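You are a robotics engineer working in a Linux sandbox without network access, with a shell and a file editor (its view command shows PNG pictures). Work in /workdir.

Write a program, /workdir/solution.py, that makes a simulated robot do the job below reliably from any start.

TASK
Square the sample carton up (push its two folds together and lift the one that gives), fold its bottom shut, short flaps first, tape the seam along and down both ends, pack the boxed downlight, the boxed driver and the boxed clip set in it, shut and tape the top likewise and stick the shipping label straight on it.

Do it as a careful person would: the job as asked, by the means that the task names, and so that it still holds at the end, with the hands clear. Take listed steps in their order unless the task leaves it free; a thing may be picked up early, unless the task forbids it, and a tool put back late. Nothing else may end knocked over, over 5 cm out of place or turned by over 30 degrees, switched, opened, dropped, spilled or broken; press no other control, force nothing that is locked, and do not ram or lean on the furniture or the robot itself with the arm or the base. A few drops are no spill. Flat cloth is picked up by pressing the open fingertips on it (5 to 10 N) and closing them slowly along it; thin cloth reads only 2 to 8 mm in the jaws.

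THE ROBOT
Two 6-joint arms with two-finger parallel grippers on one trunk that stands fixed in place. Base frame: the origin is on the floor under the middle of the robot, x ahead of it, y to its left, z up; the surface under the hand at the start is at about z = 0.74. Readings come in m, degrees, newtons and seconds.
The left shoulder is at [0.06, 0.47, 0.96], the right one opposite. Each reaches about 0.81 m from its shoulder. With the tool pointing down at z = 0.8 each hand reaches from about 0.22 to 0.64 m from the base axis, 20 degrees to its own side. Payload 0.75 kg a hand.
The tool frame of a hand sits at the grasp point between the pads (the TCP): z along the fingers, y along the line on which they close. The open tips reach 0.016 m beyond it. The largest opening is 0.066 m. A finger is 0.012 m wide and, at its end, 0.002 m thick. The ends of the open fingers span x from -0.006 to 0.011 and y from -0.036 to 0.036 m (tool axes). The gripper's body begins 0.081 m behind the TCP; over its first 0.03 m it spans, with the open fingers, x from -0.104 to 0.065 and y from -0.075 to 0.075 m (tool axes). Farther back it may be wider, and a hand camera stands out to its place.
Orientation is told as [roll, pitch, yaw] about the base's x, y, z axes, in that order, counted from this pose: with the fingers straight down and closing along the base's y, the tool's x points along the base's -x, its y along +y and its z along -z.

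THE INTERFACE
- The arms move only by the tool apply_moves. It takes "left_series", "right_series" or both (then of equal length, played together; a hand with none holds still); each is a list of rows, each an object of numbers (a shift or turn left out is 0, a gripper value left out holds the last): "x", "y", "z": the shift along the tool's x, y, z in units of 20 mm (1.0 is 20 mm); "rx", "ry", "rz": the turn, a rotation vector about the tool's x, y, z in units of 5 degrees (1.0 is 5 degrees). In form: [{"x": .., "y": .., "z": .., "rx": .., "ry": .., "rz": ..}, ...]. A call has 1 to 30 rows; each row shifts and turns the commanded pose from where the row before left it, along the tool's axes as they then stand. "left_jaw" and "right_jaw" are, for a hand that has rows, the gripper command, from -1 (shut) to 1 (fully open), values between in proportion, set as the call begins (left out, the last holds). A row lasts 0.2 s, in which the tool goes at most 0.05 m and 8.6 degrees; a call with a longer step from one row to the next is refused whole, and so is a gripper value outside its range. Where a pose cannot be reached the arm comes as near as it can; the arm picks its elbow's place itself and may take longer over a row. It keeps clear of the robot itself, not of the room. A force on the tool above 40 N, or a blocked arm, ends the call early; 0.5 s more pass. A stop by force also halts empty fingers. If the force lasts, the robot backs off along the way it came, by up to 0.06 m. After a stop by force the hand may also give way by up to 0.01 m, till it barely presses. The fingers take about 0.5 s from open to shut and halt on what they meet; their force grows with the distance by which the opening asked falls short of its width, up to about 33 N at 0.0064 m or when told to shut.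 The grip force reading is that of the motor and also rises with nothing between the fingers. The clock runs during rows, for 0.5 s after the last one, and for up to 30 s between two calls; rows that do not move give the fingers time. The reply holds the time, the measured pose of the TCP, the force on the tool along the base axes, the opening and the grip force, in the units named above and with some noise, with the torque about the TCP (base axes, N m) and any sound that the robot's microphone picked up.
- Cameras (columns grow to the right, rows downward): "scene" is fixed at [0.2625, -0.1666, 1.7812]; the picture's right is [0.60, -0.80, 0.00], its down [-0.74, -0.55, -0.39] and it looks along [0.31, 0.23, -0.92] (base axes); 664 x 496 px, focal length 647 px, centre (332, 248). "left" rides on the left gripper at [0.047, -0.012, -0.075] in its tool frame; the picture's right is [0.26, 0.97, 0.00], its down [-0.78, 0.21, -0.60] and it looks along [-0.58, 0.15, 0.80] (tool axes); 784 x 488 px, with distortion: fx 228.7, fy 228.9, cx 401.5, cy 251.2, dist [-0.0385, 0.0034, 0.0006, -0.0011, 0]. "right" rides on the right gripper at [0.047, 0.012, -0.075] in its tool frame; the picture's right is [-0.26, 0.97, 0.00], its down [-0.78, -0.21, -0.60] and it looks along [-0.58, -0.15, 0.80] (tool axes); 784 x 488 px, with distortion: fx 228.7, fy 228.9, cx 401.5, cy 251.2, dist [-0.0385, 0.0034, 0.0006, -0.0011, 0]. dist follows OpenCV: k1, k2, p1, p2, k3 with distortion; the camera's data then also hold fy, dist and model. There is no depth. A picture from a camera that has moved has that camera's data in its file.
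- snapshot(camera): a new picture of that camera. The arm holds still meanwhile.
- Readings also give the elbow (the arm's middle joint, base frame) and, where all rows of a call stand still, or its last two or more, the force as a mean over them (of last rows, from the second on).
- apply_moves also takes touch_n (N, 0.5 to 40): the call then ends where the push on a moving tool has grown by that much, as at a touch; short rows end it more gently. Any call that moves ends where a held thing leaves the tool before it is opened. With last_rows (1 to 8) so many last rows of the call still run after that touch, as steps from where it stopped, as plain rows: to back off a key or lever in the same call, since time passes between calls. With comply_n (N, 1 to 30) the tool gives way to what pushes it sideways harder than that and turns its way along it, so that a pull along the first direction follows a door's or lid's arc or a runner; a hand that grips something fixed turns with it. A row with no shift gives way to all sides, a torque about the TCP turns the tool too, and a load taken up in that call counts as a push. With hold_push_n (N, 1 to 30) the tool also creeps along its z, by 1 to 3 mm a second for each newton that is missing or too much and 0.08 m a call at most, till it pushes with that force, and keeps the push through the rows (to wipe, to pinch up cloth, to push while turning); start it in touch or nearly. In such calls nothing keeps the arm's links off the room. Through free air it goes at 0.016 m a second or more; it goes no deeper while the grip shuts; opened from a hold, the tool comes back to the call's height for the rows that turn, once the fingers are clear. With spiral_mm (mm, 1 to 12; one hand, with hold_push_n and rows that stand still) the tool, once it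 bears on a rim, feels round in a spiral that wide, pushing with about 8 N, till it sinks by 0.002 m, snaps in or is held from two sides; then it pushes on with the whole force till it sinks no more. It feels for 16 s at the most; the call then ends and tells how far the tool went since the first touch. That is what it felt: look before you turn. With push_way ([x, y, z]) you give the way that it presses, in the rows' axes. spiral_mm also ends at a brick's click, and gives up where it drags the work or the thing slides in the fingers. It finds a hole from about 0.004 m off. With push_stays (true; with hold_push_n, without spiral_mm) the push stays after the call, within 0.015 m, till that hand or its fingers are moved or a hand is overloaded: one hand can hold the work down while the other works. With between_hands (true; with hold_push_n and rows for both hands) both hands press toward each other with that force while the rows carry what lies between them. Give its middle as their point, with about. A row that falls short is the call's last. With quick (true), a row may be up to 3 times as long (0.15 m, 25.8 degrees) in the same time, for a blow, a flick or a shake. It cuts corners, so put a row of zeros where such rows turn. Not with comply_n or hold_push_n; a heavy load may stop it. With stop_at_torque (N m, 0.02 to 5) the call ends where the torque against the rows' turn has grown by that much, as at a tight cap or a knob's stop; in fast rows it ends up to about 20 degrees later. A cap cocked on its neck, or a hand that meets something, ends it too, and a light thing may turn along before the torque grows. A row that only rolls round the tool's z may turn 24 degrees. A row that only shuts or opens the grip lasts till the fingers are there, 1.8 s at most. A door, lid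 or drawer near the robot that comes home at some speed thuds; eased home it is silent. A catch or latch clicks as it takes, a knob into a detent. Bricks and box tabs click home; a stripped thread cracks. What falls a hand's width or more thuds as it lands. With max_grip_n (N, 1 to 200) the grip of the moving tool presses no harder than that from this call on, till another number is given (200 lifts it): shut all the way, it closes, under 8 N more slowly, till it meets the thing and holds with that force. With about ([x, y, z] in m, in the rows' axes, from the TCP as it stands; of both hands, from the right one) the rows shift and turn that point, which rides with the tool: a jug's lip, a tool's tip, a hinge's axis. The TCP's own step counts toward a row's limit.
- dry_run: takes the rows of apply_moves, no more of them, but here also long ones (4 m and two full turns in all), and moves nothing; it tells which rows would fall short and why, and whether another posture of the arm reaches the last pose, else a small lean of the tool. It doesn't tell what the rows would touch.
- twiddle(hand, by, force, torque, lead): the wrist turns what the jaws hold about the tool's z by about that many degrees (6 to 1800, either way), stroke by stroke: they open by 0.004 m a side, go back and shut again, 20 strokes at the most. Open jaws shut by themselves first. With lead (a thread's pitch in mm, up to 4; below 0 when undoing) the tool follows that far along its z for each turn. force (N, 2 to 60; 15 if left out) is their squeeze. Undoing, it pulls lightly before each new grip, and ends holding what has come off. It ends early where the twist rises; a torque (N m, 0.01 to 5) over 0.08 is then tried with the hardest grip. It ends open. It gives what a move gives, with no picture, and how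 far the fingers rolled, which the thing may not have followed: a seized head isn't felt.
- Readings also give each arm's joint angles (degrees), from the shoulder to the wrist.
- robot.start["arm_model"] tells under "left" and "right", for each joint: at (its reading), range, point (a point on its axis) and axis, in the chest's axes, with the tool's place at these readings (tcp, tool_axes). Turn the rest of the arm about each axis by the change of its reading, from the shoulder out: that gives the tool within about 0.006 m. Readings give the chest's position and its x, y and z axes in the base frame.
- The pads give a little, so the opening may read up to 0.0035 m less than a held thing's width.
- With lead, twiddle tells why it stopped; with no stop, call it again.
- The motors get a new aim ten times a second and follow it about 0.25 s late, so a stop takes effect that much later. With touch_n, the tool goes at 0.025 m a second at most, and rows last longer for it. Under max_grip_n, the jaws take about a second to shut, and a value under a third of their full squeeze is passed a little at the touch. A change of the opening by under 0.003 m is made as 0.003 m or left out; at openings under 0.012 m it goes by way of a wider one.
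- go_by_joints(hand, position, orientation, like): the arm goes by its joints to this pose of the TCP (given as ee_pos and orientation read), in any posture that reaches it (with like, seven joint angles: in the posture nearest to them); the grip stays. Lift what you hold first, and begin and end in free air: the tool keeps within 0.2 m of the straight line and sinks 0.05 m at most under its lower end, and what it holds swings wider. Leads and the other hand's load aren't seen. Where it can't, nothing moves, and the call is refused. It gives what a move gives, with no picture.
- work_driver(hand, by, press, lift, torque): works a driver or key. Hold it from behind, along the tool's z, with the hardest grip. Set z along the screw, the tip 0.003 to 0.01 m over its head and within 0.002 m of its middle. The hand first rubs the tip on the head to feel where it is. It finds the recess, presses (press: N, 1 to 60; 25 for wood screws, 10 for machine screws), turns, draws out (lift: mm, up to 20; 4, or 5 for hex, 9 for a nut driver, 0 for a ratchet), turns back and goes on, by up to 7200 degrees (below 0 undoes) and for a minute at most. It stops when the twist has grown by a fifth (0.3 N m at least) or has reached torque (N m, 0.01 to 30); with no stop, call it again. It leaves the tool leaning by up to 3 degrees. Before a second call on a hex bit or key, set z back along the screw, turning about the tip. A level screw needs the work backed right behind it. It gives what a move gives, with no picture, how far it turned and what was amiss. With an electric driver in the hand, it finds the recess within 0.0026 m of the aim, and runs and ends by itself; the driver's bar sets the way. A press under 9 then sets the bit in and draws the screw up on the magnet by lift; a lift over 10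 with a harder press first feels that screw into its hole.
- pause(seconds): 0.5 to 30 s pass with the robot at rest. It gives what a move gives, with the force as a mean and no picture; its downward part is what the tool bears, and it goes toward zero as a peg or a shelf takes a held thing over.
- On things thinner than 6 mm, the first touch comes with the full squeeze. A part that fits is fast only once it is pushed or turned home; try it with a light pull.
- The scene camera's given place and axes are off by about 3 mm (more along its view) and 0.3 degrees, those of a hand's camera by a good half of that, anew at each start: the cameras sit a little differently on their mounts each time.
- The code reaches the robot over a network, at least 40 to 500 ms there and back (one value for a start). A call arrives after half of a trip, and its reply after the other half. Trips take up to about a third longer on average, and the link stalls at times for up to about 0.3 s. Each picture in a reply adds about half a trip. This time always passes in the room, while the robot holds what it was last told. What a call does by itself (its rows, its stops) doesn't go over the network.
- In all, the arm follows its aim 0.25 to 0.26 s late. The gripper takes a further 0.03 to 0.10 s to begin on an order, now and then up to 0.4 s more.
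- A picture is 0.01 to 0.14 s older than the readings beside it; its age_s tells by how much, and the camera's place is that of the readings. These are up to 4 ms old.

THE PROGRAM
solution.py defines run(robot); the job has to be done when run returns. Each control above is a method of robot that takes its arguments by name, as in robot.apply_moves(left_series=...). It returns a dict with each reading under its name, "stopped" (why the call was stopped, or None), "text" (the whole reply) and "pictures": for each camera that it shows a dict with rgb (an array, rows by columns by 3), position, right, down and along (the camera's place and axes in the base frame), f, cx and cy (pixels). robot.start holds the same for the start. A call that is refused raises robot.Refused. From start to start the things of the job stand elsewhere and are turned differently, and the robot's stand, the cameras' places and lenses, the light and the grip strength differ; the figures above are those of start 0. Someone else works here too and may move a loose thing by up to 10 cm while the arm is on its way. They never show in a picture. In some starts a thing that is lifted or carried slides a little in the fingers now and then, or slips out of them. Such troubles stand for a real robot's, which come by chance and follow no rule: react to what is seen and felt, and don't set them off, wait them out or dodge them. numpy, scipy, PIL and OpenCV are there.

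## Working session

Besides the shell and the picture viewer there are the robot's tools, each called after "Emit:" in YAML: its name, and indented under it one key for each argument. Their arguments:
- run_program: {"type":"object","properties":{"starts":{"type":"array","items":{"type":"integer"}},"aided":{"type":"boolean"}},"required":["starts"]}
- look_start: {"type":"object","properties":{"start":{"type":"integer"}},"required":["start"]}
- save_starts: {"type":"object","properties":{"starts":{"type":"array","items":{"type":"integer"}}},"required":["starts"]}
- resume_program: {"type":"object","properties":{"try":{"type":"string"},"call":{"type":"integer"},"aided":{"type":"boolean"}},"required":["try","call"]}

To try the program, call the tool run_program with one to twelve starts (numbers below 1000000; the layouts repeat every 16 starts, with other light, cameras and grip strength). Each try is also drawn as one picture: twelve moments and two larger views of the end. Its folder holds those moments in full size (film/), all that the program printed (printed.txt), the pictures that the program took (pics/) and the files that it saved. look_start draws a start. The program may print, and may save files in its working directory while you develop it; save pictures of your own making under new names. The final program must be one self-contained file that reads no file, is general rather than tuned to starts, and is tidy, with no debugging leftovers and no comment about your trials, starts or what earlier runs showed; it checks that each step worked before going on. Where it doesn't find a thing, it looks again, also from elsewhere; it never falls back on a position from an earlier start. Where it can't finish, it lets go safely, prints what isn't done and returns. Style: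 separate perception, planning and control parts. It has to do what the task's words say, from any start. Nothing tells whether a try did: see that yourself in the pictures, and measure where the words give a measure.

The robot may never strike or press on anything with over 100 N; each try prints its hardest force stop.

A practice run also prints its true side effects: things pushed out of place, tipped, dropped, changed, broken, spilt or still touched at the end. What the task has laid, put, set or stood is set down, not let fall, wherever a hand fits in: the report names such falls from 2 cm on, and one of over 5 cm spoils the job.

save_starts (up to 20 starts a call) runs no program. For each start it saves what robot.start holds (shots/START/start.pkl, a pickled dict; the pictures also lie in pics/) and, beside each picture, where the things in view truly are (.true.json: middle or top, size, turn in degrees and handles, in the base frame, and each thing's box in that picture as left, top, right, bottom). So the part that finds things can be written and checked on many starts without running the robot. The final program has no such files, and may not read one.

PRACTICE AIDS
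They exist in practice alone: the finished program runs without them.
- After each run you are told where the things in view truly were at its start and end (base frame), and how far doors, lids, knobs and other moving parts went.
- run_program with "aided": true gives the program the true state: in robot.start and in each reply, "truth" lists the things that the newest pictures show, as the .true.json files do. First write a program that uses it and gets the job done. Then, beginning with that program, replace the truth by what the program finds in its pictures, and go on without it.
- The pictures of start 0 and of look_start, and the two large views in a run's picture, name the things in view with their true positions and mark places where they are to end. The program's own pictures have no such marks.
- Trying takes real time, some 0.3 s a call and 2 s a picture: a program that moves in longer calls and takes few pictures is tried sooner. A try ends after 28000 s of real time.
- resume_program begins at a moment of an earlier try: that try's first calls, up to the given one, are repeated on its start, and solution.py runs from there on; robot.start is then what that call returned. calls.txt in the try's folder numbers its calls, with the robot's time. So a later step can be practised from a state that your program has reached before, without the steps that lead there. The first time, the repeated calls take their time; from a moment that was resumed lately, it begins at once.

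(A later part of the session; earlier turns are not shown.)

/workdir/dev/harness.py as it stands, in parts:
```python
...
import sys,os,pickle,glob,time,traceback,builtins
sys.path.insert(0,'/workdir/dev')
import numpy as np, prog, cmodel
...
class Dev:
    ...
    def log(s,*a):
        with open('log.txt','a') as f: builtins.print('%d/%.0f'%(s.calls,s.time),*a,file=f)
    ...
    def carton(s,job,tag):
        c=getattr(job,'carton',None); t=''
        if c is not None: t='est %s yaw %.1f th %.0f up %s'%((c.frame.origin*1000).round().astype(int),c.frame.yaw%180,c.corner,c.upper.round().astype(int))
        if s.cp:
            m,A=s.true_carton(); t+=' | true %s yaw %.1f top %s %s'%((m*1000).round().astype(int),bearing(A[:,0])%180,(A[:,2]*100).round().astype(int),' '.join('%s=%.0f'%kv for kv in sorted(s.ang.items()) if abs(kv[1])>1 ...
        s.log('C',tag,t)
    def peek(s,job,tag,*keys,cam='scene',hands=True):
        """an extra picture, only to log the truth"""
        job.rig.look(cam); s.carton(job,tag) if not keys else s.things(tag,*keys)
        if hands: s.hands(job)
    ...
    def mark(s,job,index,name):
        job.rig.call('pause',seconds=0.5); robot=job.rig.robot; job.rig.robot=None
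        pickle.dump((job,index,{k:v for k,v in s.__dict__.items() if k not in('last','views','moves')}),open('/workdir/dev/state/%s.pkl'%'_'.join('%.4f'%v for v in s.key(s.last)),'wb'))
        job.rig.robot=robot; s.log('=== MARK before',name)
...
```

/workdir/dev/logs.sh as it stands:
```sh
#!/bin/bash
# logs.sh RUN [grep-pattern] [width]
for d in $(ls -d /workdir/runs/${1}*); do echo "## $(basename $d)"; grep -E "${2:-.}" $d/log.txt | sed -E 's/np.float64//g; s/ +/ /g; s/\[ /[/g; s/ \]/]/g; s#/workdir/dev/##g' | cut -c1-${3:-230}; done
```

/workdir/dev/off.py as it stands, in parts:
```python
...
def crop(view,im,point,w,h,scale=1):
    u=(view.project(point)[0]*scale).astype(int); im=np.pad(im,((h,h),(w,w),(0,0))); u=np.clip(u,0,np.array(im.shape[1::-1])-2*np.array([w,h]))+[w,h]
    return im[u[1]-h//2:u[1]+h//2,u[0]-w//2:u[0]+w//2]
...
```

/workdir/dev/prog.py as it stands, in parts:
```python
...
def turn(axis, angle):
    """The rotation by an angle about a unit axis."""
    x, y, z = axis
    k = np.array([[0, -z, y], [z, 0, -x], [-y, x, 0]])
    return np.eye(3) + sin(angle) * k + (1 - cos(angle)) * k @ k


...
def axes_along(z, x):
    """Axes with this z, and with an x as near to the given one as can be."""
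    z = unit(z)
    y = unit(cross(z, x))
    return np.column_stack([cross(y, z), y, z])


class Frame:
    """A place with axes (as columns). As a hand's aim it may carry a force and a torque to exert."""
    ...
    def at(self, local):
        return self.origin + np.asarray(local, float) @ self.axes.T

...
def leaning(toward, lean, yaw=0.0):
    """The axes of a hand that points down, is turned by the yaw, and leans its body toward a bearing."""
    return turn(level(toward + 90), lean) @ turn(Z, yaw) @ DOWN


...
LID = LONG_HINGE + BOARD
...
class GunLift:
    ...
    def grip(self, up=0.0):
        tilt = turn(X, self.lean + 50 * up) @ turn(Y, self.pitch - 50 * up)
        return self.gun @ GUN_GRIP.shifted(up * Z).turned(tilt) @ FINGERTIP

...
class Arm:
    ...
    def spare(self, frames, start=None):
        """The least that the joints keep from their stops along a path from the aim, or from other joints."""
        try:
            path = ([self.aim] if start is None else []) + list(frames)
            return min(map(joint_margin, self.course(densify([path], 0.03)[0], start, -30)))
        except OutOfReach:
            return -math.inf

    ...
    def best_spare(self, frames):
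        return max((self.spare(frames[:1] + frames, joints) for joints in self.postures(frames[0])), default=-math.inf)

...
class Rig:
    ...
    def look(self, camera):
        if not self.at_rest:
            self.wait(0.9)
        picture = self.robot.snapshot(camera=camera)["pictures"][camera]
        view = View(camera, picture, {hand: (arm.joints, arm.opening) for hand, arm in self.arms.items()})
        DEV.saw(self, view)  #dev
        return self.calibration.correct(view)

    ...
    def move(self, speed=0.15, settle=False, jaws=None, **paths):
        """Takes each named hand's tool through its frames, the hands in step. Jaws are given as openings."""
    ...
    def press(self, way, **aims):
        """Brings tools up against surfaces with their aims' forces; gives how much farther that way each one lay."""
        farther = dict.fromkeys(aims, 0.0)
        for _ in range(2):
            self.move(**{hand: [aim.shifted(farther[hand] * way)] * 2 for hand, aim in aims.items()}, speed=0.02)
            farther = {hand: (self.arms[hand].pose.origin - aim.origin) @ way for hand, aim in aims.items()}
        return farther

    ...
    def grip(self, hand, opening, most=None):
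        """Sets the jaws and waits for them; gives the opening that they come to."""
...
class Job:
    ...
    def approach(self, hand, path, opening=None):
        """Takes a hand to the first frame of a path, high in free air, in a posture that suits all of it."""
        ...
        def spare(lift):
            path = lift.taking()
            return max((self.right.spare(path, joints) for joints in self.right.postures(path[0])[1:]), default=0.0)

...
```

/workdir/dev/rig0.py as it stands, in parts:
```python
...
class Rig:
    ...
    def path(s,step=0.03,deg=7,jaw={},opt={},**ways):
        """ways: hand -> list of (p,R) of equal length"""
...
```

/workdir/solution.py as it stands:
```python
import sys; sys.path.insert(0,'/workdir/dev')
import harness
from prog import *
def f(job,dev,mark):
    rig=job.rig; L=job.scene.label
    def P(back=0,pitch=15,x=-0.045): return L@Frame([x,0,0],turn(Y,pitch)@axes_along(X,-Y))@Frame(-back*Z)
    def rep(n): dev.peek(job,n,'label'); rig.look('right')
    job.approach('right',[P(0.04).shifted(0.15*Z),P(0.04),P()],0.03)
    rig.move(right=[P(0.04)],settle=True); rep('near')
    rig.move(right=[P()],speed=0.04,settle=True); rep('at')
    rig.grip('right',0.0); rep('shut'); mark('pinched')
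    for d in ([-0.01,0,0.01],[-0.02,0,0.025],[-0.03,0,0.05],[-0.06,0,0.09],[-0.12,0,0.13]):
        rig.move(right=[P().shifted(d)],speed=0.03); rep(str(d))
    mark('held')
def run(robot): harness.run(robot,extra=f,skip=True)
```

View /workdir/pics/m.png

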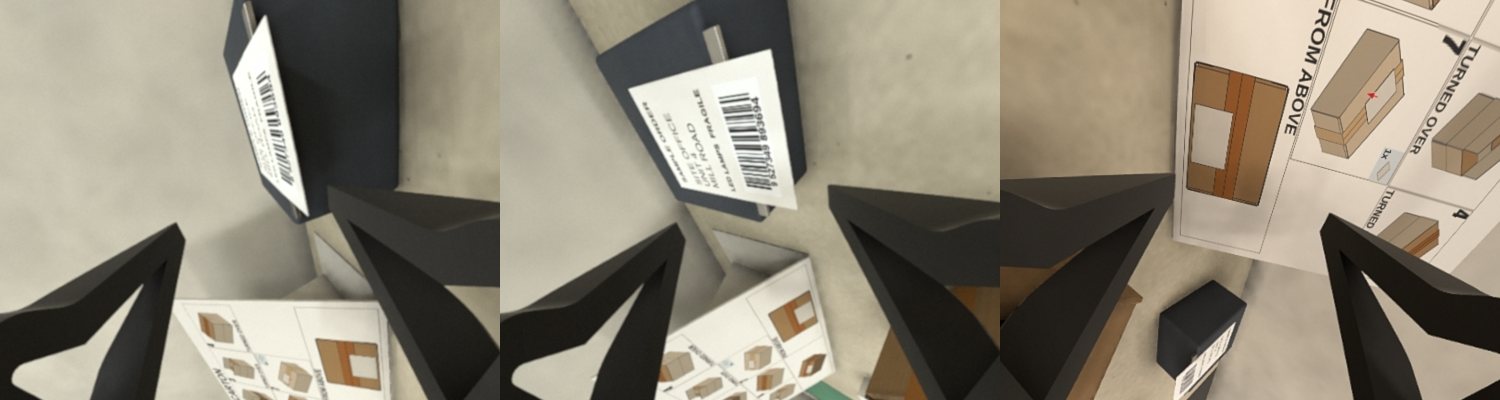

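```bash
cd /workdir && sed -i 's/axes_along(X,-Y)/axes_along(X,Y)/' solution.py && cat > dev/pair.py <<'EOF'
"""pair.py RUN i,j,k [x0 y0 size]: the hand's and the scene's pictures side by side"""
from PIL import Image
import glob,sys
d=sorted(glob.glob('/workdir/runs/%s*'%sys.argv[1]))[-1]; K=list(map(int,sys.argv[2].split(','))); x,y,w=map(int,sys.argv[3:6]) if len(sys.argv)>3 else (330,10,180)
F=sorted(glob.glob(d+'/pics/*right.png')); S=sorted(glob.glob(d+'/pics/*scene.png'))
o=Image.new('RGB',(300*len(K),500))
for i,k in enumerate(K):
    o.paste(Image.open(F[k]).crop((230,60,530,310)),(300*i,0)); o.paste(Image.open(S[k]).crop((x,y,x+w,y+w*5//6)).resize((300,250),Image.BICUBIC),(300*i,250))
o.save('/workdir/pics/m.png')
EOF
```

```text
(no output)
```

Emit:
resume_program:
  try: "080_start11"
  call: 763
  aided: true

```text
start 11: the program ran to its end; ended at 1546 s after 44 calls; force stops 0; side effects: order label is still touched; picture: runs/083_start11/film.png
truly, at the start (base frame, m): sample carton middle [0.378, 0.009, 0.742], turned -102.0 degrees; boxed downlight middle [0.495, 0.324, 0.761], turned -60.0 degrees; sample carton inside top [0.334, 0.018, 0.828], turned -102.0 degrees; boxed driver middle [0.305, 0.422, 0.756], turned 6.0 degrees; boxed clip set middle [0.321, 0.292, 0.755], turned -37.0 degrees; shipping label middle [0.66, -0.255, 0.815], turned -91.0 degrees; sample carton back wall middle [0.343, -0.158, 0.752], turned to 178.0 degrees (shut 90.0, open 0.0); sample carton back bottom flap middle [0.251, -0.138, 0.752], turned to 0.0 degrees (shut 90.0, open 0.0); sample carton left wall middle [0.385, 0.043, 0.749], turned to 2.0 degrees (shut 90.0, open 0.0); sample carton back top flap middle [0.434,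 -0.177, 0.752], turned to 0.0 degrees (shut 90.0, open 0.0); sample carton front bottom flap middle [0.286, 0.028, 0.742], turned to 0.0 degrees (shut 90.0, open 0.0); sample carton left bottom flap middle [0.297, 0.062, 0.749], turned to 0.0 degrees (shut 90.0, open 0.0); sample carton front top flap middle [0.469, -0.011, 0.742], turned to 0.0 degrees (shut 90.0, open 0.0); sample carton left top flap middle [0.473, 0.024, 0.749], turned to 0.0 degrees (shut 90.0, open 0.0); leaflet middle [0.727, 0.136, 0.873], turned -86.0 degrees; red tape gun middle [0.428, -0.428, 0.769], turned -16.0 degrees
truly, at the end (base frame, m): sample carton middle [0.353, -0.119, 0.792], turned 152.0 degrees; boxed downlight middle [0.489, 0.334, 0.761], turned -60.0 degrees; shipping label middle [0.533, -0.256, 0.921], turned -90.0 degrees; sample carton left top flap middle [0.461, -0.08, 0.839], turned to 90.0 degrees (shut 90.0, open 0.0); sample carton left wall middle [0.499, -0.099, 0.792], turned to 88.2 degrees (shut 90.0, open 0.0); sample carton front top flap middle [0.373, -0.081, 0.843], turned to 90.2 degrees (shut 90.0, open 0.0); red tape gun middle [0.415, -0.405, 0.769], turned 6.0 degrees; label feeder middle [0.686, -0.256, 0.777], turned -91.0 degrees; sample carton back top flap middle [0.41, -0.002, 0.843], turned to 90.3 degrees (shut 90.0, open 0.0); sample carton right top flap middle [0.323, -0.003, 0.839], turned to 90.0 degrees (shut 90.0, open 0.0); sample carton back wall middle [0.43, 0.036, 0.792], turned to 91.8 degrees (shut 90.0, open 0.0); sample carton right wall middle [0.284, 0.016, 0.792], turned to 88.2 degrees (shut 90.0, open 0.0)
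truly, parts that move: sample carton back wall turns from 90 (shut) to 0 (open) degrees: 178 at the start, 91.8 to 178 on the way, 91.8 at the end; sample carton back bottom flap turns from 90 (shut) to 0 (open) degrees: 0 at the start, 0 to 0 on the way, 0 at the end; sample carton left wall turns from 90 (shut) to 0 (open) degrees: 2 at the start, 2 to 88.2 on the way, 88.2 at the end; sample carton back top flap turns from 90 (shut) to 0 (open) degrees: 0 at the start, 0 to 90.3 on the way, 90.3 at the end; sample carton front bottom flap turns from 90 (shut) to 0 (open) degrees: 0 at the start, 0 to 90 on the way, 90 at the end; sample carton left bottom flap turns from 90 (shut) to 0 (open) degrees: 0 at the start, 0 to 0 on the way, 0 at the end; sample carton front top flap turns from 90 (shut) to 0 (open) degrees: 0 at the start, 0 to 90.2 on the way, 90.2 at the end; sample carton left top flap turns from 90 (shut) to 0 (open) degrees: 0 at the start, 0 to 90 on the way, 90 at the end
```

```bash
cd /workdir && dev/logs.sh 083 . 150 | sed 's/label feeder.*//'; python3 dev/pair.py 083 -7,-6,-4,-3,-1
```

```text
## 083_start11
763/1497 RESUMED 2.70
773/1513 T near shipping label [660 -255 815] yaw -91.0 tilt 0 
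773/1513 r [581 -252 824] miss [0 -1 -1 0 0 0] F [2 1 -2] op 30 q [35 42 110 -135 56 -108] |
780/1521 T at shipping label [660 -255 815] yaw -91.0 tilt 0 
780/1521 r [620 -253 813] miss [0 -1 -2 0 0 0] F [0 0 -2] op 30 q [32 46 102 -136 51 -110] |
784/1524 T shut shipping label [661 -255 820] yaw -91.0 tilt 0 
784/1524 r [621 -253 820] miss [1 -1 5 0 -1 -1] F [-8 -3 3] op 0 q [32 46 102 -136 52 -110] |
786/1526 === MARK before pinched
789/1528 T [-0.01, 0, 0.01] shipping label [649 -255 821] yaw -90.0 tilt 1 
789/1528 r [610 -254 822] miss [0 -2 -3 0 0 0] F [6 2 -4] op 0 q [33 44 105 -135 52 -110] |
793/1532 T [-0.02, 0, 0.025] shipping label [638 -255 828] yaw -90.0 tilt 14 
793/1532 r [600 -254 836] miss [0 -2 -4 0 0 0] F [4 1 -4] op 0 q [33 41 107 -135 52 -111] |
797/1535 T [-0.03, 0, 0.05] shipping label [623 -255 841] yaw -90.0 tilt 30 
797/1535 r [590 -253 862] miss [0 -1 -3 0 0 0] F [3 2 -3] op 0 q [34 36 110 -133 51 -113] |
801/1540 T [-0.06, 0, 0.09] shipping label [594 -254 881] yaw -90.0 tilt 30 
801/1540 r [561 -252 902] miss [0 0 -3 0 0 0] F [3 1 -4] op 0 q [37 27 117 -128 51 -117] |
805/1545 T [-0.12, 0, 0.13] shipping label [533 -256 921] yaw -90.0 tilt 31 
805/1545 r [500 -254 943] miss [0 -2 -2 0 0 0] F [2 2 -3] op 0 q [43 15 127 -119 53 -122] |
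807/1546 === MARK before held
807/1546 END real 31 s
```

View /workdir/pics/m.png

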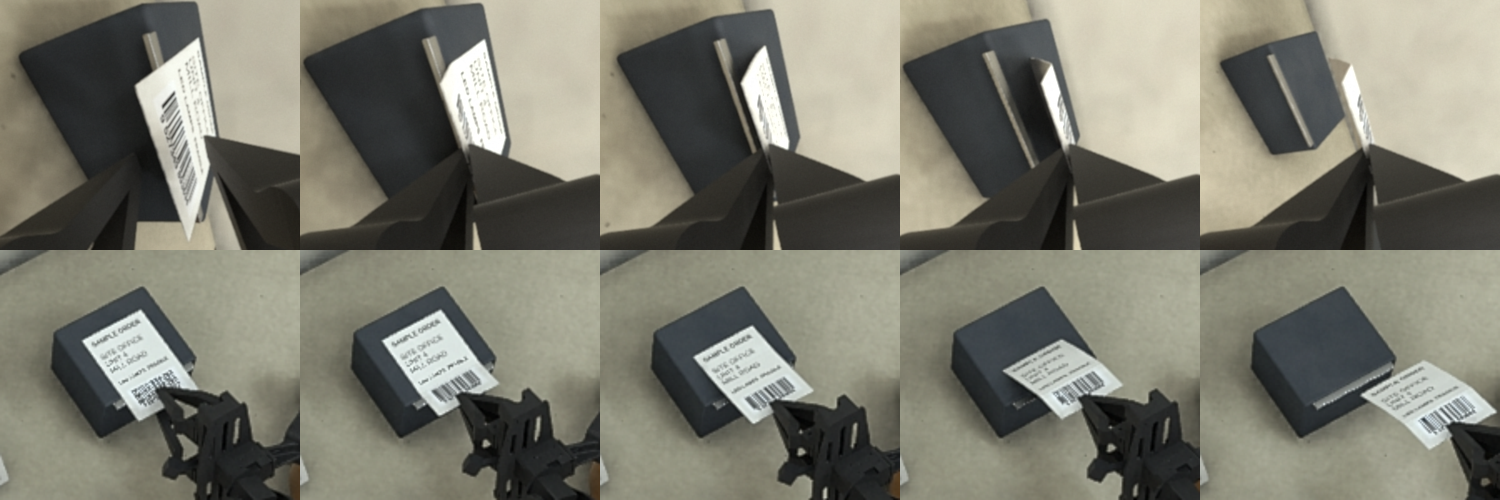

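```bash
cd /workdir && cat > solution.py <<'EOF'
import sys; sys.path.insert(0,'/workdir/dev')
import harness
from prog import *
def f(job,dev,mark):
    rig=job.rig; G=job.carton.frame@Frame([0.018,0.042,LID],turn(Z,180)); dev.log('goal',G.origin*1000,G.yaw)
    def P(h,pitch=14,back=0): return G@Frame([-0.019+0.0135*min(h/0.043,1)**2,0,h],turn(Y,pitch))@Frame([-0.026,0,0],axes_along(X,Y))@Frame(-back*Z)
    def rep(n): dev.peek(job,n,'shipping'); rig.look('right')
    def dab(x,force=0,up=0): return Frame(G.at([x,0,0.002+up]),G.axes@leaning(130,32,0),-force*Z)
    dev.log(job.right.spare([P(0.09),P(0.06),P(0.004)]),job.left.best_spare([dab(0.04,0,0.08),dab(0.04),dab(-0.045)]))
    rig.move(right=[P(0.09)]); rig.move(right=[P(0.06)],settle=True); rep('60')
    for h in (0.04,0.025,0.012,0.004):
        rig.move(right=[P(h)],speed=0.02); rep(str(h))
    mark('laid')
    job.approach('left',[dab(0.04,0,0.08),dab(0.04),dab(-0.045)],0.04)
    rig.move(left=[dab(0.04,0,0.015)],settle=True); dev.log(rig.press(-Z,left=dab(0.04,7))); rep('dab')
    rig.move(left=[dab(0.04,0,0.01),dab(0.005,0,0.01),dab(0.005,7)],speed=0.04); rep('dab2')
    rig.grip('right',0.012); rep('open')
    rig.move(right=[P(0.004,back=0.03)],speed=0.02); rep('out'); mark('out')
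def run(robot): harness.run(robot,extra=f,skip=True)
EOF
```

```text
(no output)
```

Emit:
resume_program:
  try: "083_start11"
  call: 807
  aided: true

```text
start 11: the program ran to its end; ended at 1601 s after 50 calls; force stops 0; side effects: order label is still touched; picture: runs/084_start11/film.png
truly, at the start (base frame, m): sample carton middle [0.378, 0.009, 0.742], turned -102.0 degrees; boxed downlight middle [0.495, 0.324, 0.761], turned -60.0 degrees; sample carton inside top [0.334, 0.018, 0.828], turned -102.0 degrees; boxed driver middle [0.305, 0.422, 0.756], turned 6.0 degrees; boxed clip set middle [0.321, 0.292, 0.755], turned -37.0 degrees; shipping label middle [0.66, -0.255, 0.815], turned -91.0 degrees; sample carton back wall middle [0.343, -0.158, 0.752], turned to 178.0 degrees (shut 90.0, open 0.0); sample carton back bottom flap middle [0.251, -0.138, 0.752], turned to 0.0 degrees (shut 90.0, open 0.0); sample carton left wall middle [0.385, 0.043, 0.749], turned to 2.0 degrees (shut 90.0, open 0.0); sample carton back top flap middle [0.434, -0.177, 0.752], turned to 0.0 degrees (shut 90.0, open 0.0); sample carton front bottom flap middle [0.286, 0.028, 0.742], turned to 0.0 degrees (shut 90.0, open 0.0); sample carton left bottom flap middle [0.297, 0.062, 0.749], turned to 0.0 degrees (shut 90.0, open 0.0); sample carton front top flap middle [0.469, -0.011, 0.742], turned to 0.0 degrees (shut 90.0, open 0.0); sample carton left top flap middle [0.473, 0.024, 0.749], turned to 0.0 degrees (shut 90.0, open 0.0); leaflet middle [0.727, 0.136, 0.873], turned -86.0 degrees; red tape gun middle [0.428, -0.428, 0.769], turned -16.0 degrees
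truly, at the end (base frame, m): sample carton middle [0.353, -0.119, 0.792], turned 152.0 degrees; boxed downlight middle [0.489, 0.334, 0.761], turned -60.0 degrees; shipping label middle [0.349, -0.066, 0.846], turned -117.0 degrees; sample carton front top flap middle [0.373, -0.081, 0.843], turned to 90.2 degrees (shut 90.0, open 0.0); sample carton right top flap middle [0.323, -0.003, 0.839], turned to 89.9 degrees (shut 90.0, open 0.0); sample carton back top flap middle [0.41, -0.002, 0.843], turned to 89.9 degrees (shut 90.0, open 0.0); sample carton right wall middle [0.284, 0.016, 0.792], turned to 88.2 degrees (shut 90.0, open 0.0); sample carton left top flap middle [0.46, -0.08, 0.839], turned to 89.9 degrees (shut 90.0, open 0.0); sample carton back wall middle [0.43, 0.036, 0.792], turned to 91.8 degrees (shut 90.0, open 0.0); sample carton left wall middle [0.499, -0.099, 0.792], turned to 88.2 degrees (shut 90.0, open 0.0); red tape gun middle [0.415, -0.405, 0.769], turned 6.0 degrees; label feeder middle [0.686, -0.256, 0.777], turned -91.0 degrees; leaflet middle [0.727, 0.136, 0.873], turned -86.0 degrees
truly, parts that move: sample carton back wall turns from 90 (shut) to 0 (open) degrees: 178 at the start, 91.8 to 178 on the way, 91.8 at the end; sample carton back bottom flap turns from 90 (shut) to 0 (open) degrees: 0 at the start, 0 to 0 on the way, 0 at the end; sample carton left wall turns from 90 (shut) to 0 (open) degrees: 2 at the start, 2 to 88.2 on the way, 88.2 at the end; sample carton back top flap turns from 90 (shut) to 0 (open) degrees: 0 at the start, 0 to 90.3 on the way, 89.9 at the end; sample carton front bottom flap turns from 90 (shut) to 0 (open) degrees: 0 at the start, 0 to 90 on the way, 90 at the end; sample carton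 left bottom flap turns from 90 (shut) to 0 (open) degrees: 0 at the start, 0 to 0 on the way, 0 at the end; sample carton front top flap turns from 90 (shut) to 0 (open) degrees: 0 at the start, 0 to 90.2 on the way, 90.2 at the end; sample carton left top flap turns from 90 (shut) to 0 (open) degrees: 0 at the start, 0 to 90 on the way, 89.9 at the end
```

```bash
cd /workdir && dev/logs.sh 084 . 190; python3 dev/pair.py 084 -9,-7,-5,-2,-1 290 160 180
```

```text
## 084_start11
807/1546 RESUMED 0.10
807/1546 goal [358.8 -66.6 848.] -27.61613462960559
807/1546 15.227923880820029 24.60233161113854
814/1556 T 60 shipping label [360 -73 891] yaw -117.0 tilt 29
814/1556 r [331 -53 913] miss [0 -1 -1 0 0 0] F [1 0 -4] op 0 q [80 47 73 -68 100 -144] |
818/1559 T 0.04 shipping label [358 -71 873] yaw -117.0 tilt 30
818/1559 r [329 -51 896] miss [-1 0 1 0 0 0] F [0 -4 2] op 0 q [81 50 72 -68 99 -142] |
822/1563 T 0.025 shipping label [355 -70 864] yaw -117.0 tilt 22
822/1563 r [323 -49 881] miss [0 -1 1 0 0 0] F [0 -6 2] op 0 q [81 52 72 -67 99 -140] |
826/1566 T 0.012 shipping label [354 -69 858] yaw -117.0 tilt 14
826/1566 r [321 -47 868] miss [0 0 2 0 0 0] F [-1 -6 2] op 0 q [82 53 71 -67 99 -139] |
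830/1569 T 0.004 shipping label [353 -69 854] yaw -117.0 tilt 9
830/1569 r [319 -47 860] miss [-1 0 2 0 0 0] F [0 -5 2] op 0 q [82 55 70 -67 99 -138] |
832/1571 === MARK before laid
841/1586 {'left': (-0.008989442523652857)}
843/1587 T dab shipping label [353 -68 853] yaw -117.0 tilt 10
843/1587 l [394 -85 859] miss [0 0 0 0 0 0] F [-3 2 4] op 39 q [55 45 63 17 43 14] | r [319 -46 859] miss [0 0 1 1 0 0] F [0 -2 1] op 0 q [82 55 70 -66 99 -138] |
847/1592 T dab2 shipping label [349 -66 852] yaw -117.0 tilt 6
847/1592 l [373 -68 860] miss [9 1 10 -1 -1 1] F [3 0 15] op 38 q [57 38 75 18 37 13] | r [316 -44 857] miss [-4 2 -2 1 0 0] F [0 -3 0] op 0 q [82 55 70 -66 99 -138] |
851/1595 T open shipping label [350 -66 852] yaw -117.0 tilt 0
851/1595 l [372 -68 859] miss [9 1 9 -1 -1 1] F [2 1 16] op 39 q [57 38 75 18 37 13] | r [317 -44 861] miss [-3 2 2 0 0 0] F [-1 -2 4] op 11 q [82 55 70 -67 99 -138] |
853/1598 TEXT apply_moves right hand out of reach, approached as far as the arm can: row 7 (row 7: the arm would meet the robot's body; short by 0.004 m and 0.0 degrees)
855/1599 T out shipping label [349 -66 846] yaw -117.0 tilt 0
855/1599 l [372 -68 859] miss [9 1 9 -1 -1 1] F [2 1 15] op 38 q [57 38 75 18 37 13] | r [302 -37 864] miss [8 -5 -1 0 0 0] F [0 -5 2] op 12 q [84 55 68 -66 101 -139] |
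857/1600 === MARK before out
857/1600 END real 49 s
```

View /workdir/pics/m.png

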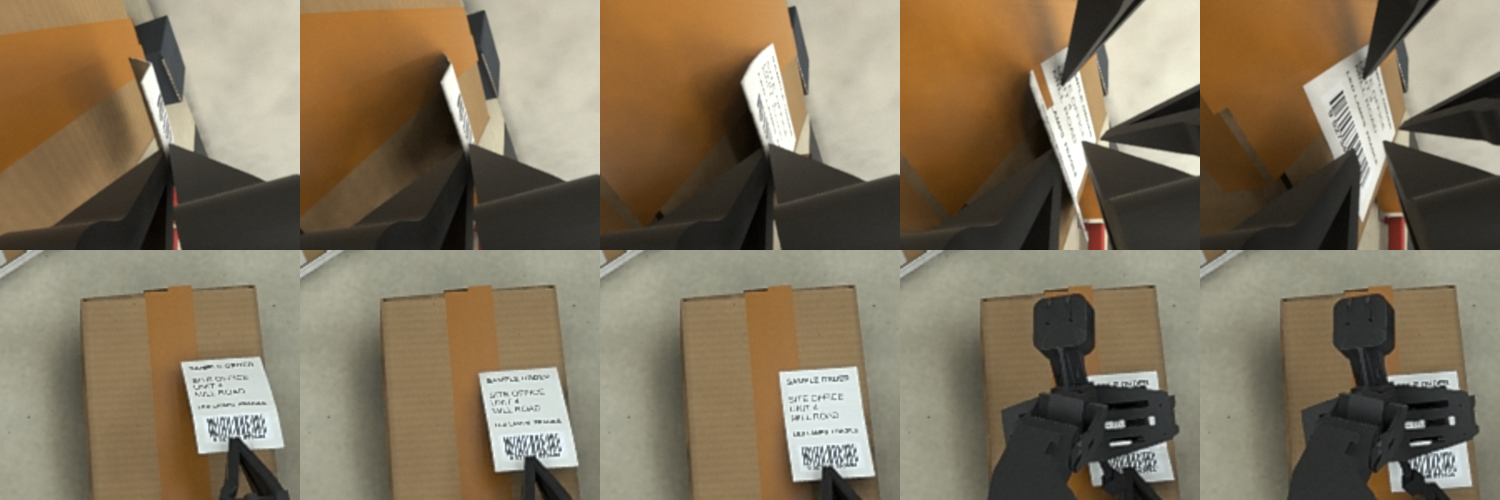

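```bash
cd /workdir; wc -l dev/src/*.py; cat dev/src/50_control.py
```

```text
   213 dev/src/10_geometry.py
   207 dev/src/20_shapes.py
   509 dev/src/30_perception.py
    63 dev/src/40_planning.py
   186 dev/src/42_plan_room.py
   130 dev/src/44_plan_carton.py
    86 dev/src/46_plan_flaps.py
    94 dev/src/47_plan_tape.py
    61 dev/src/48_plan_packing.py
   224 dev/src/50_control.py
   558 dev/src/60_job.py
  2331 total


# ======================================================================================
# Control
# ======================================================================================

class Arm:
    """One arm: where it truly is, where it is meant to be, and the command that gets it there.

    The joints are springs with friction. A command therefore lies beyond the aim by what they give
    under the arm's weight, the load and the force to exert, plus a trim learnt in free air.
    """
    STIFFNESS = np.array([88.0, 250.0, 245.0, 58.0, 100.0, 35.0])
    STICTION = np.array([0.23, 0.49, 0.43, 0.11, 0.09, 0.22])
    SAG_AT_WRIST = np.array([0.0, 1.45, 1.25, 0.0, 0.0, 0.0])
    SAG_AT_TCP = np.array([0.0, 0.65, 0.8, 2.4, 1.6, 0.0])

    def __init__(self, hand, calibration, reply):
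        self.hand, self.calibration = hand, calibration
        self.tool, self.weight, self.weight_centre = FINGERTIP, 0.0, ZERO
        self.trim, self.heading = np.zeros(6), np.zeros(6)
        self.note(reply)
        self.give_up_aim()

    def note(self, reply):
        """Takes in the readings. The pose is read more finely than the joints, and so refines them."""
        axes = Rotation.from_euler("xyz", reply[self.hand + "_orientation"], degrees=True).as_matrix() @ DOWN
        self.reading = Frame(reply[self.hand + "_ee_pos"], axes)
        joints = np.delete(reply[self.hand + "_joint angles"], 2)
        posture = Posture(self.hand, joints)
        miss = posture.tcp.offset_to(self.reading)
        scale = np.array([1e4] * 3 + [math.degrees(20)] * 3)
        slope = posture.jacobian(posture.tcp.origin) * scale[:, None] * math.radians(1)
        miss = np.r_[miss[:3], np.radians(miss[3:])] * scale
        self.joints = joints + np.linalg.solve(slope.T @ slope + np.eye(6) / 0.05 ** 2, slope.T @ miss)
        self.opening = reply[self.hand + "_opening"]
        self.force = np.array(reply[self.hand + "_wrist_force"])
        self.torque = np.array(reply[self.hand + "_ft_torque"])

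    def give_up_aim(self):
        self.command, self.planned, self.push, self.twist = self.reading, self.joints, ZERO, ZERO

    @property
    def tcp(self):
        return self.calibration.true_tcp(self.hand, self.joints)

    @property
    def pose(self):
        return self.tcp @ self.tool

    @property
    def aim(self):
        return (self.calibration.true_tcp(self.hand, self.planned) @ self.tool).pushing(self.push, self.twist)

    def course(self, frames, start=None, margin=1.0):
        """The joint readings at which the tool stands in each of some closely spaced frames."""
        offsets, foot, _ = self.calibration.of_arm(self.hand)
        tcps = [(frame @ self.tool.inverse()).shifted(-foot) for frame in frames]
        start = self.planned if start is None else start
        return [joints - offsets for joints in trace(self.hand, start + offsets, tcps, margin)]

    def spare(self, frames, start=None):
        """The least that the joints keep from their stops along a path from the aim, or from other joints."""
        try:
            path = ([self.aim] if start is None else []) + list(frames)
            return min(map(joint_margin, self.course(densify([path], 0.03)[0], start, -30)))
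        except OutOfReach:
            return -math.inf

    def can_follow(self, frames, margin=4.0):
        return self.spare(frames) >= margin

    def postures(self, frame):
        """The joint readings that put the tool in a frame: with the wrist bent as usual, and flipped."""
        offsets, foot, _ = self.calibration.of_arm(self.hand)
        return [joints - offsets for joints in joint_solutions(self.hand, (frame @ self.tool.inverse()).shifted(-foot))]

    def best_spare(self, frames):
        return max((self.spare(frames[:1] + frames, joints) for joints in self.postures(frames[0])), default=-math.inf)

    def posture_for(self, frames):
        """The joint readings at the first frame from which the arm follows the rest with most to spare."""
        path = list(frames[:1]) + list(frames)
        options = [(self.spare(path, joints), joints) for joints in self.postures(path[0])]
        spare, joints = max(options, key=lambda option: option[0], default=(0.0, None))
        DEV.log("   postures", options) if spare < 1 else None  #dev
        if spare < 1:
            raise OutOfReach(f"no posture of the {self.hand} arm suits the path from {np.round(path[0].origin, 2)}")
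        return joints

    def springs(self, joints, push, twist):
        """By how much the joints give under the load and while the tool exerts a force and a torque."""
        posture = Posture(self.hand, joints + self.calibration.of_arm(self.hand)[0])
        torque = posture.jacobian((posture.tcp @ self.tool).origin).T @ np.r_[push, twist]
        torque += self.weight * posture.jacobian(posture.tcp.at(self.weight_centre))[2]
        return (np.degrees(torque / self.STIFFNESS) + self.SAG_AT_WRIST * posture.jacobian(posture.wrist)[2]
                + self.SAG_AT_TCP * posture.jacobian(posture.tcp.origin)[2])

    def lead(self, joints, push=ZERO, twist=ZERO):
        """Makes these joints the aim, and gives the joints to command for it."""
        sprung = joints + self.springs(joints, push, twist)
        step = sprung - self.planned - self.springs(self.planned, self.push, self.twist)
        self.heading = np.where(np.abs(step) > 0.02, np.sign(step), self.heading)
        self.planned, self.push, self.twist = joints, push, twist
        led = sprung + self.STICTION * self.heading + self.trim
        self.led = np.clip(led, *JOINT_RANGES.T)  #dev
        return np.clip(led, *JOINT_RANGES.T)

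    def correct(self):
        """Trims away what the arm now misses its aim by. For free air only."""
        miss = self.planned - self.joints
        self.trim = np.clip(self.trim + 0.9 * miss, -2.0, 2.0)
        self.heading = np.where(np.abs(miss) > 0.03, np.sign(miss), self.heading)

    def row(self, command):
        change = Frame().offset_to(self.command.inverse() @ command)
        self.command = command
        return dict(zip(("x", "y", "z", "rx", "ry", "rz"), map(float, change / ([0.02] * 3 + [5.0] * 3))))


class Rig:
    """Both arms and the cameras. All moves are given as true frames of the hands' tools."""
    ROW_TIME, MOST_ROWS = 0.2, 30

    def __init__(self, robot):
        self.robot, self.calibration = robot, Calibration()
        self.arms = {hand: Arm(hand, self.calibration, robot.start) for hand in HANDS}
        self.left, self.right = self.arms.values()
        self.heard, self.at_rest = [], True

    def call(self, name, **arguments):
        try:
            reply = getattr(self.robot, name)(**arguments)
        except self.robot.Refused as refusal:
            raise OutOfReach(str(refusal)) from refusal
        for arm in self.arms.values():
            arm.note(reply)
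        self.at_rest = name == "pause"
        if reply.get("heard"):
            self.heard.append(str(reply["heard"]))
        return reply

    def times_heard(self, sound):
        return sum(heard.count(sound) for heard in self.heard)

    def look(self, camera):
        if not self.at_rest:
            self.wait(0.9)
        picture = self.robot.snapshot(camera=camera)["pictures"][camera]
        view = View(camera, picture, {hand: (arm.joints, arm.opening) for hand, arm in self.arms.items()})
        DEV.saw(self, view)  #dev
        return self.calibration.correct(view)

    def wait(self, seconds):
        while seconds > 0:
            self.call("pause", seconds=min(seconds, 30))
            seconds -= 30

    def move(self, speed=0.15, settle=False, jaws=None, **paths):
        """Takes each named hand's tool through its frames, the hands in step. Jaws are given as openings."""
        arms = [self.arms[hand] for hand in paths]
        dense = densify([[arm.aim] + list(paths[arm.hand]) for arm in arms], speed * self.ROW_TIME)
        courses = [arm.course(frames) for arm, frames in zip(arms, dense)]
        commands = [[arm.command] + [Posture(arm.hand, arm.lead(joints, frame.push, frame.twist)).tcp
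                                     for joints, frame in zip(course, frames)]
                    for arm, course, frames in zip(arms, courses, dense)]
        commands = [rest + rest[-1:] * (3 if settle else 1) for rest in densify(commands, 0.048, 8.2)]
        for first in range(0, len(commands[0]), self.MOST_ROWS):
            series = {arm.hand + "_series": [arm.row(command) for command in rest[first:first + self.MOST_ROWS]]
                      for arm, rest in zip(arms, commands)}
            series.update({hand + "_jaw": 2 * opening / WIDEST - 1 for hand, opening in (jaws or {}).items()})
            self.check(self.call("apply_moves", **series), arms)
        DEV.moved(self, arms, settle)  #dev
        if settle:
            self.settle(*paths)

    def check(self, reply, arms):
        if reply["stopped"]:
            for arm in arms:
                arm.give_up_aim()
            raise Trouble(f"a move was stopped: {reply['stopped']}")

    def settle(self, *hands):
        """Brings hands that stand in free air onto their aims."""
        for _ in range(3):
            misses = {hand: self.arms[hand].pose.offset_to(self.arms[hand].aim) for hand in hands}
            off = [self.arms[hand] for hand, miss in misses.items() if norm(miss[:3]) > 0.001 or norm(miss[3:]) > 1]
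            if not off:
                break
            for arm in off:
                arm.correct()
            self.move(**{arm.hand: [arm.aim] * 3 for arm in off})

    def press(self, way, **aims):
        """Brings tools up against surfaces with their aims' forces; gives how much farther that way each one lay."""
        farther = dict.fromkeys(aims, 0.0)
        for _ in range(2):
            self.move(**{hand: [aim.shifted(farther[hand] * way)] * 2 for hand, aim in aims.items()}, speed=0.02)
            farther = {hand: (self.arms[hand].pose.origin - aim.origin) @ way for hand, aim in aims.items()}
        return farther

    def swing(self, hand, joints):
        """Takes an arm to these joint readings by its joints, which may bend the wrist the other way."""
        arm = self.arms[hand]
        arm.trim = np.zeros(6)
        led = arm.lead(np.array(joints, float))
        command = Posture(hand, led).tcp
        orientation = Rotation.from_matrix(command.axes @ DOWN).as_euler("xyz", degrees=True)
        try:
            reply = self.call("go_by_joints", hand=hand, position=command.origin.tolist(),
                              orientation=orientation.tolist(), like=np.insert(led, 2, 0.0).tolist())
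        except OutOfReach:
            arm.planned = arm.joints
            raise
        arm.command = command
        self.check(reply, [arm])

    def grip(self, hand, opening, most=None):
        """Sets the jaws and waits for them; gives the opening that they come to."""
        arguments = {hand + "_series": [{}] * (4 if most is None else 7), hand + "_jaw": 2 * opening / WIDEST - 1}
        if most is not None:
            arguments["max_grip_n"] = most
        self.call("apply_moves", **arguments)
        return self.arms[hand].opening
```

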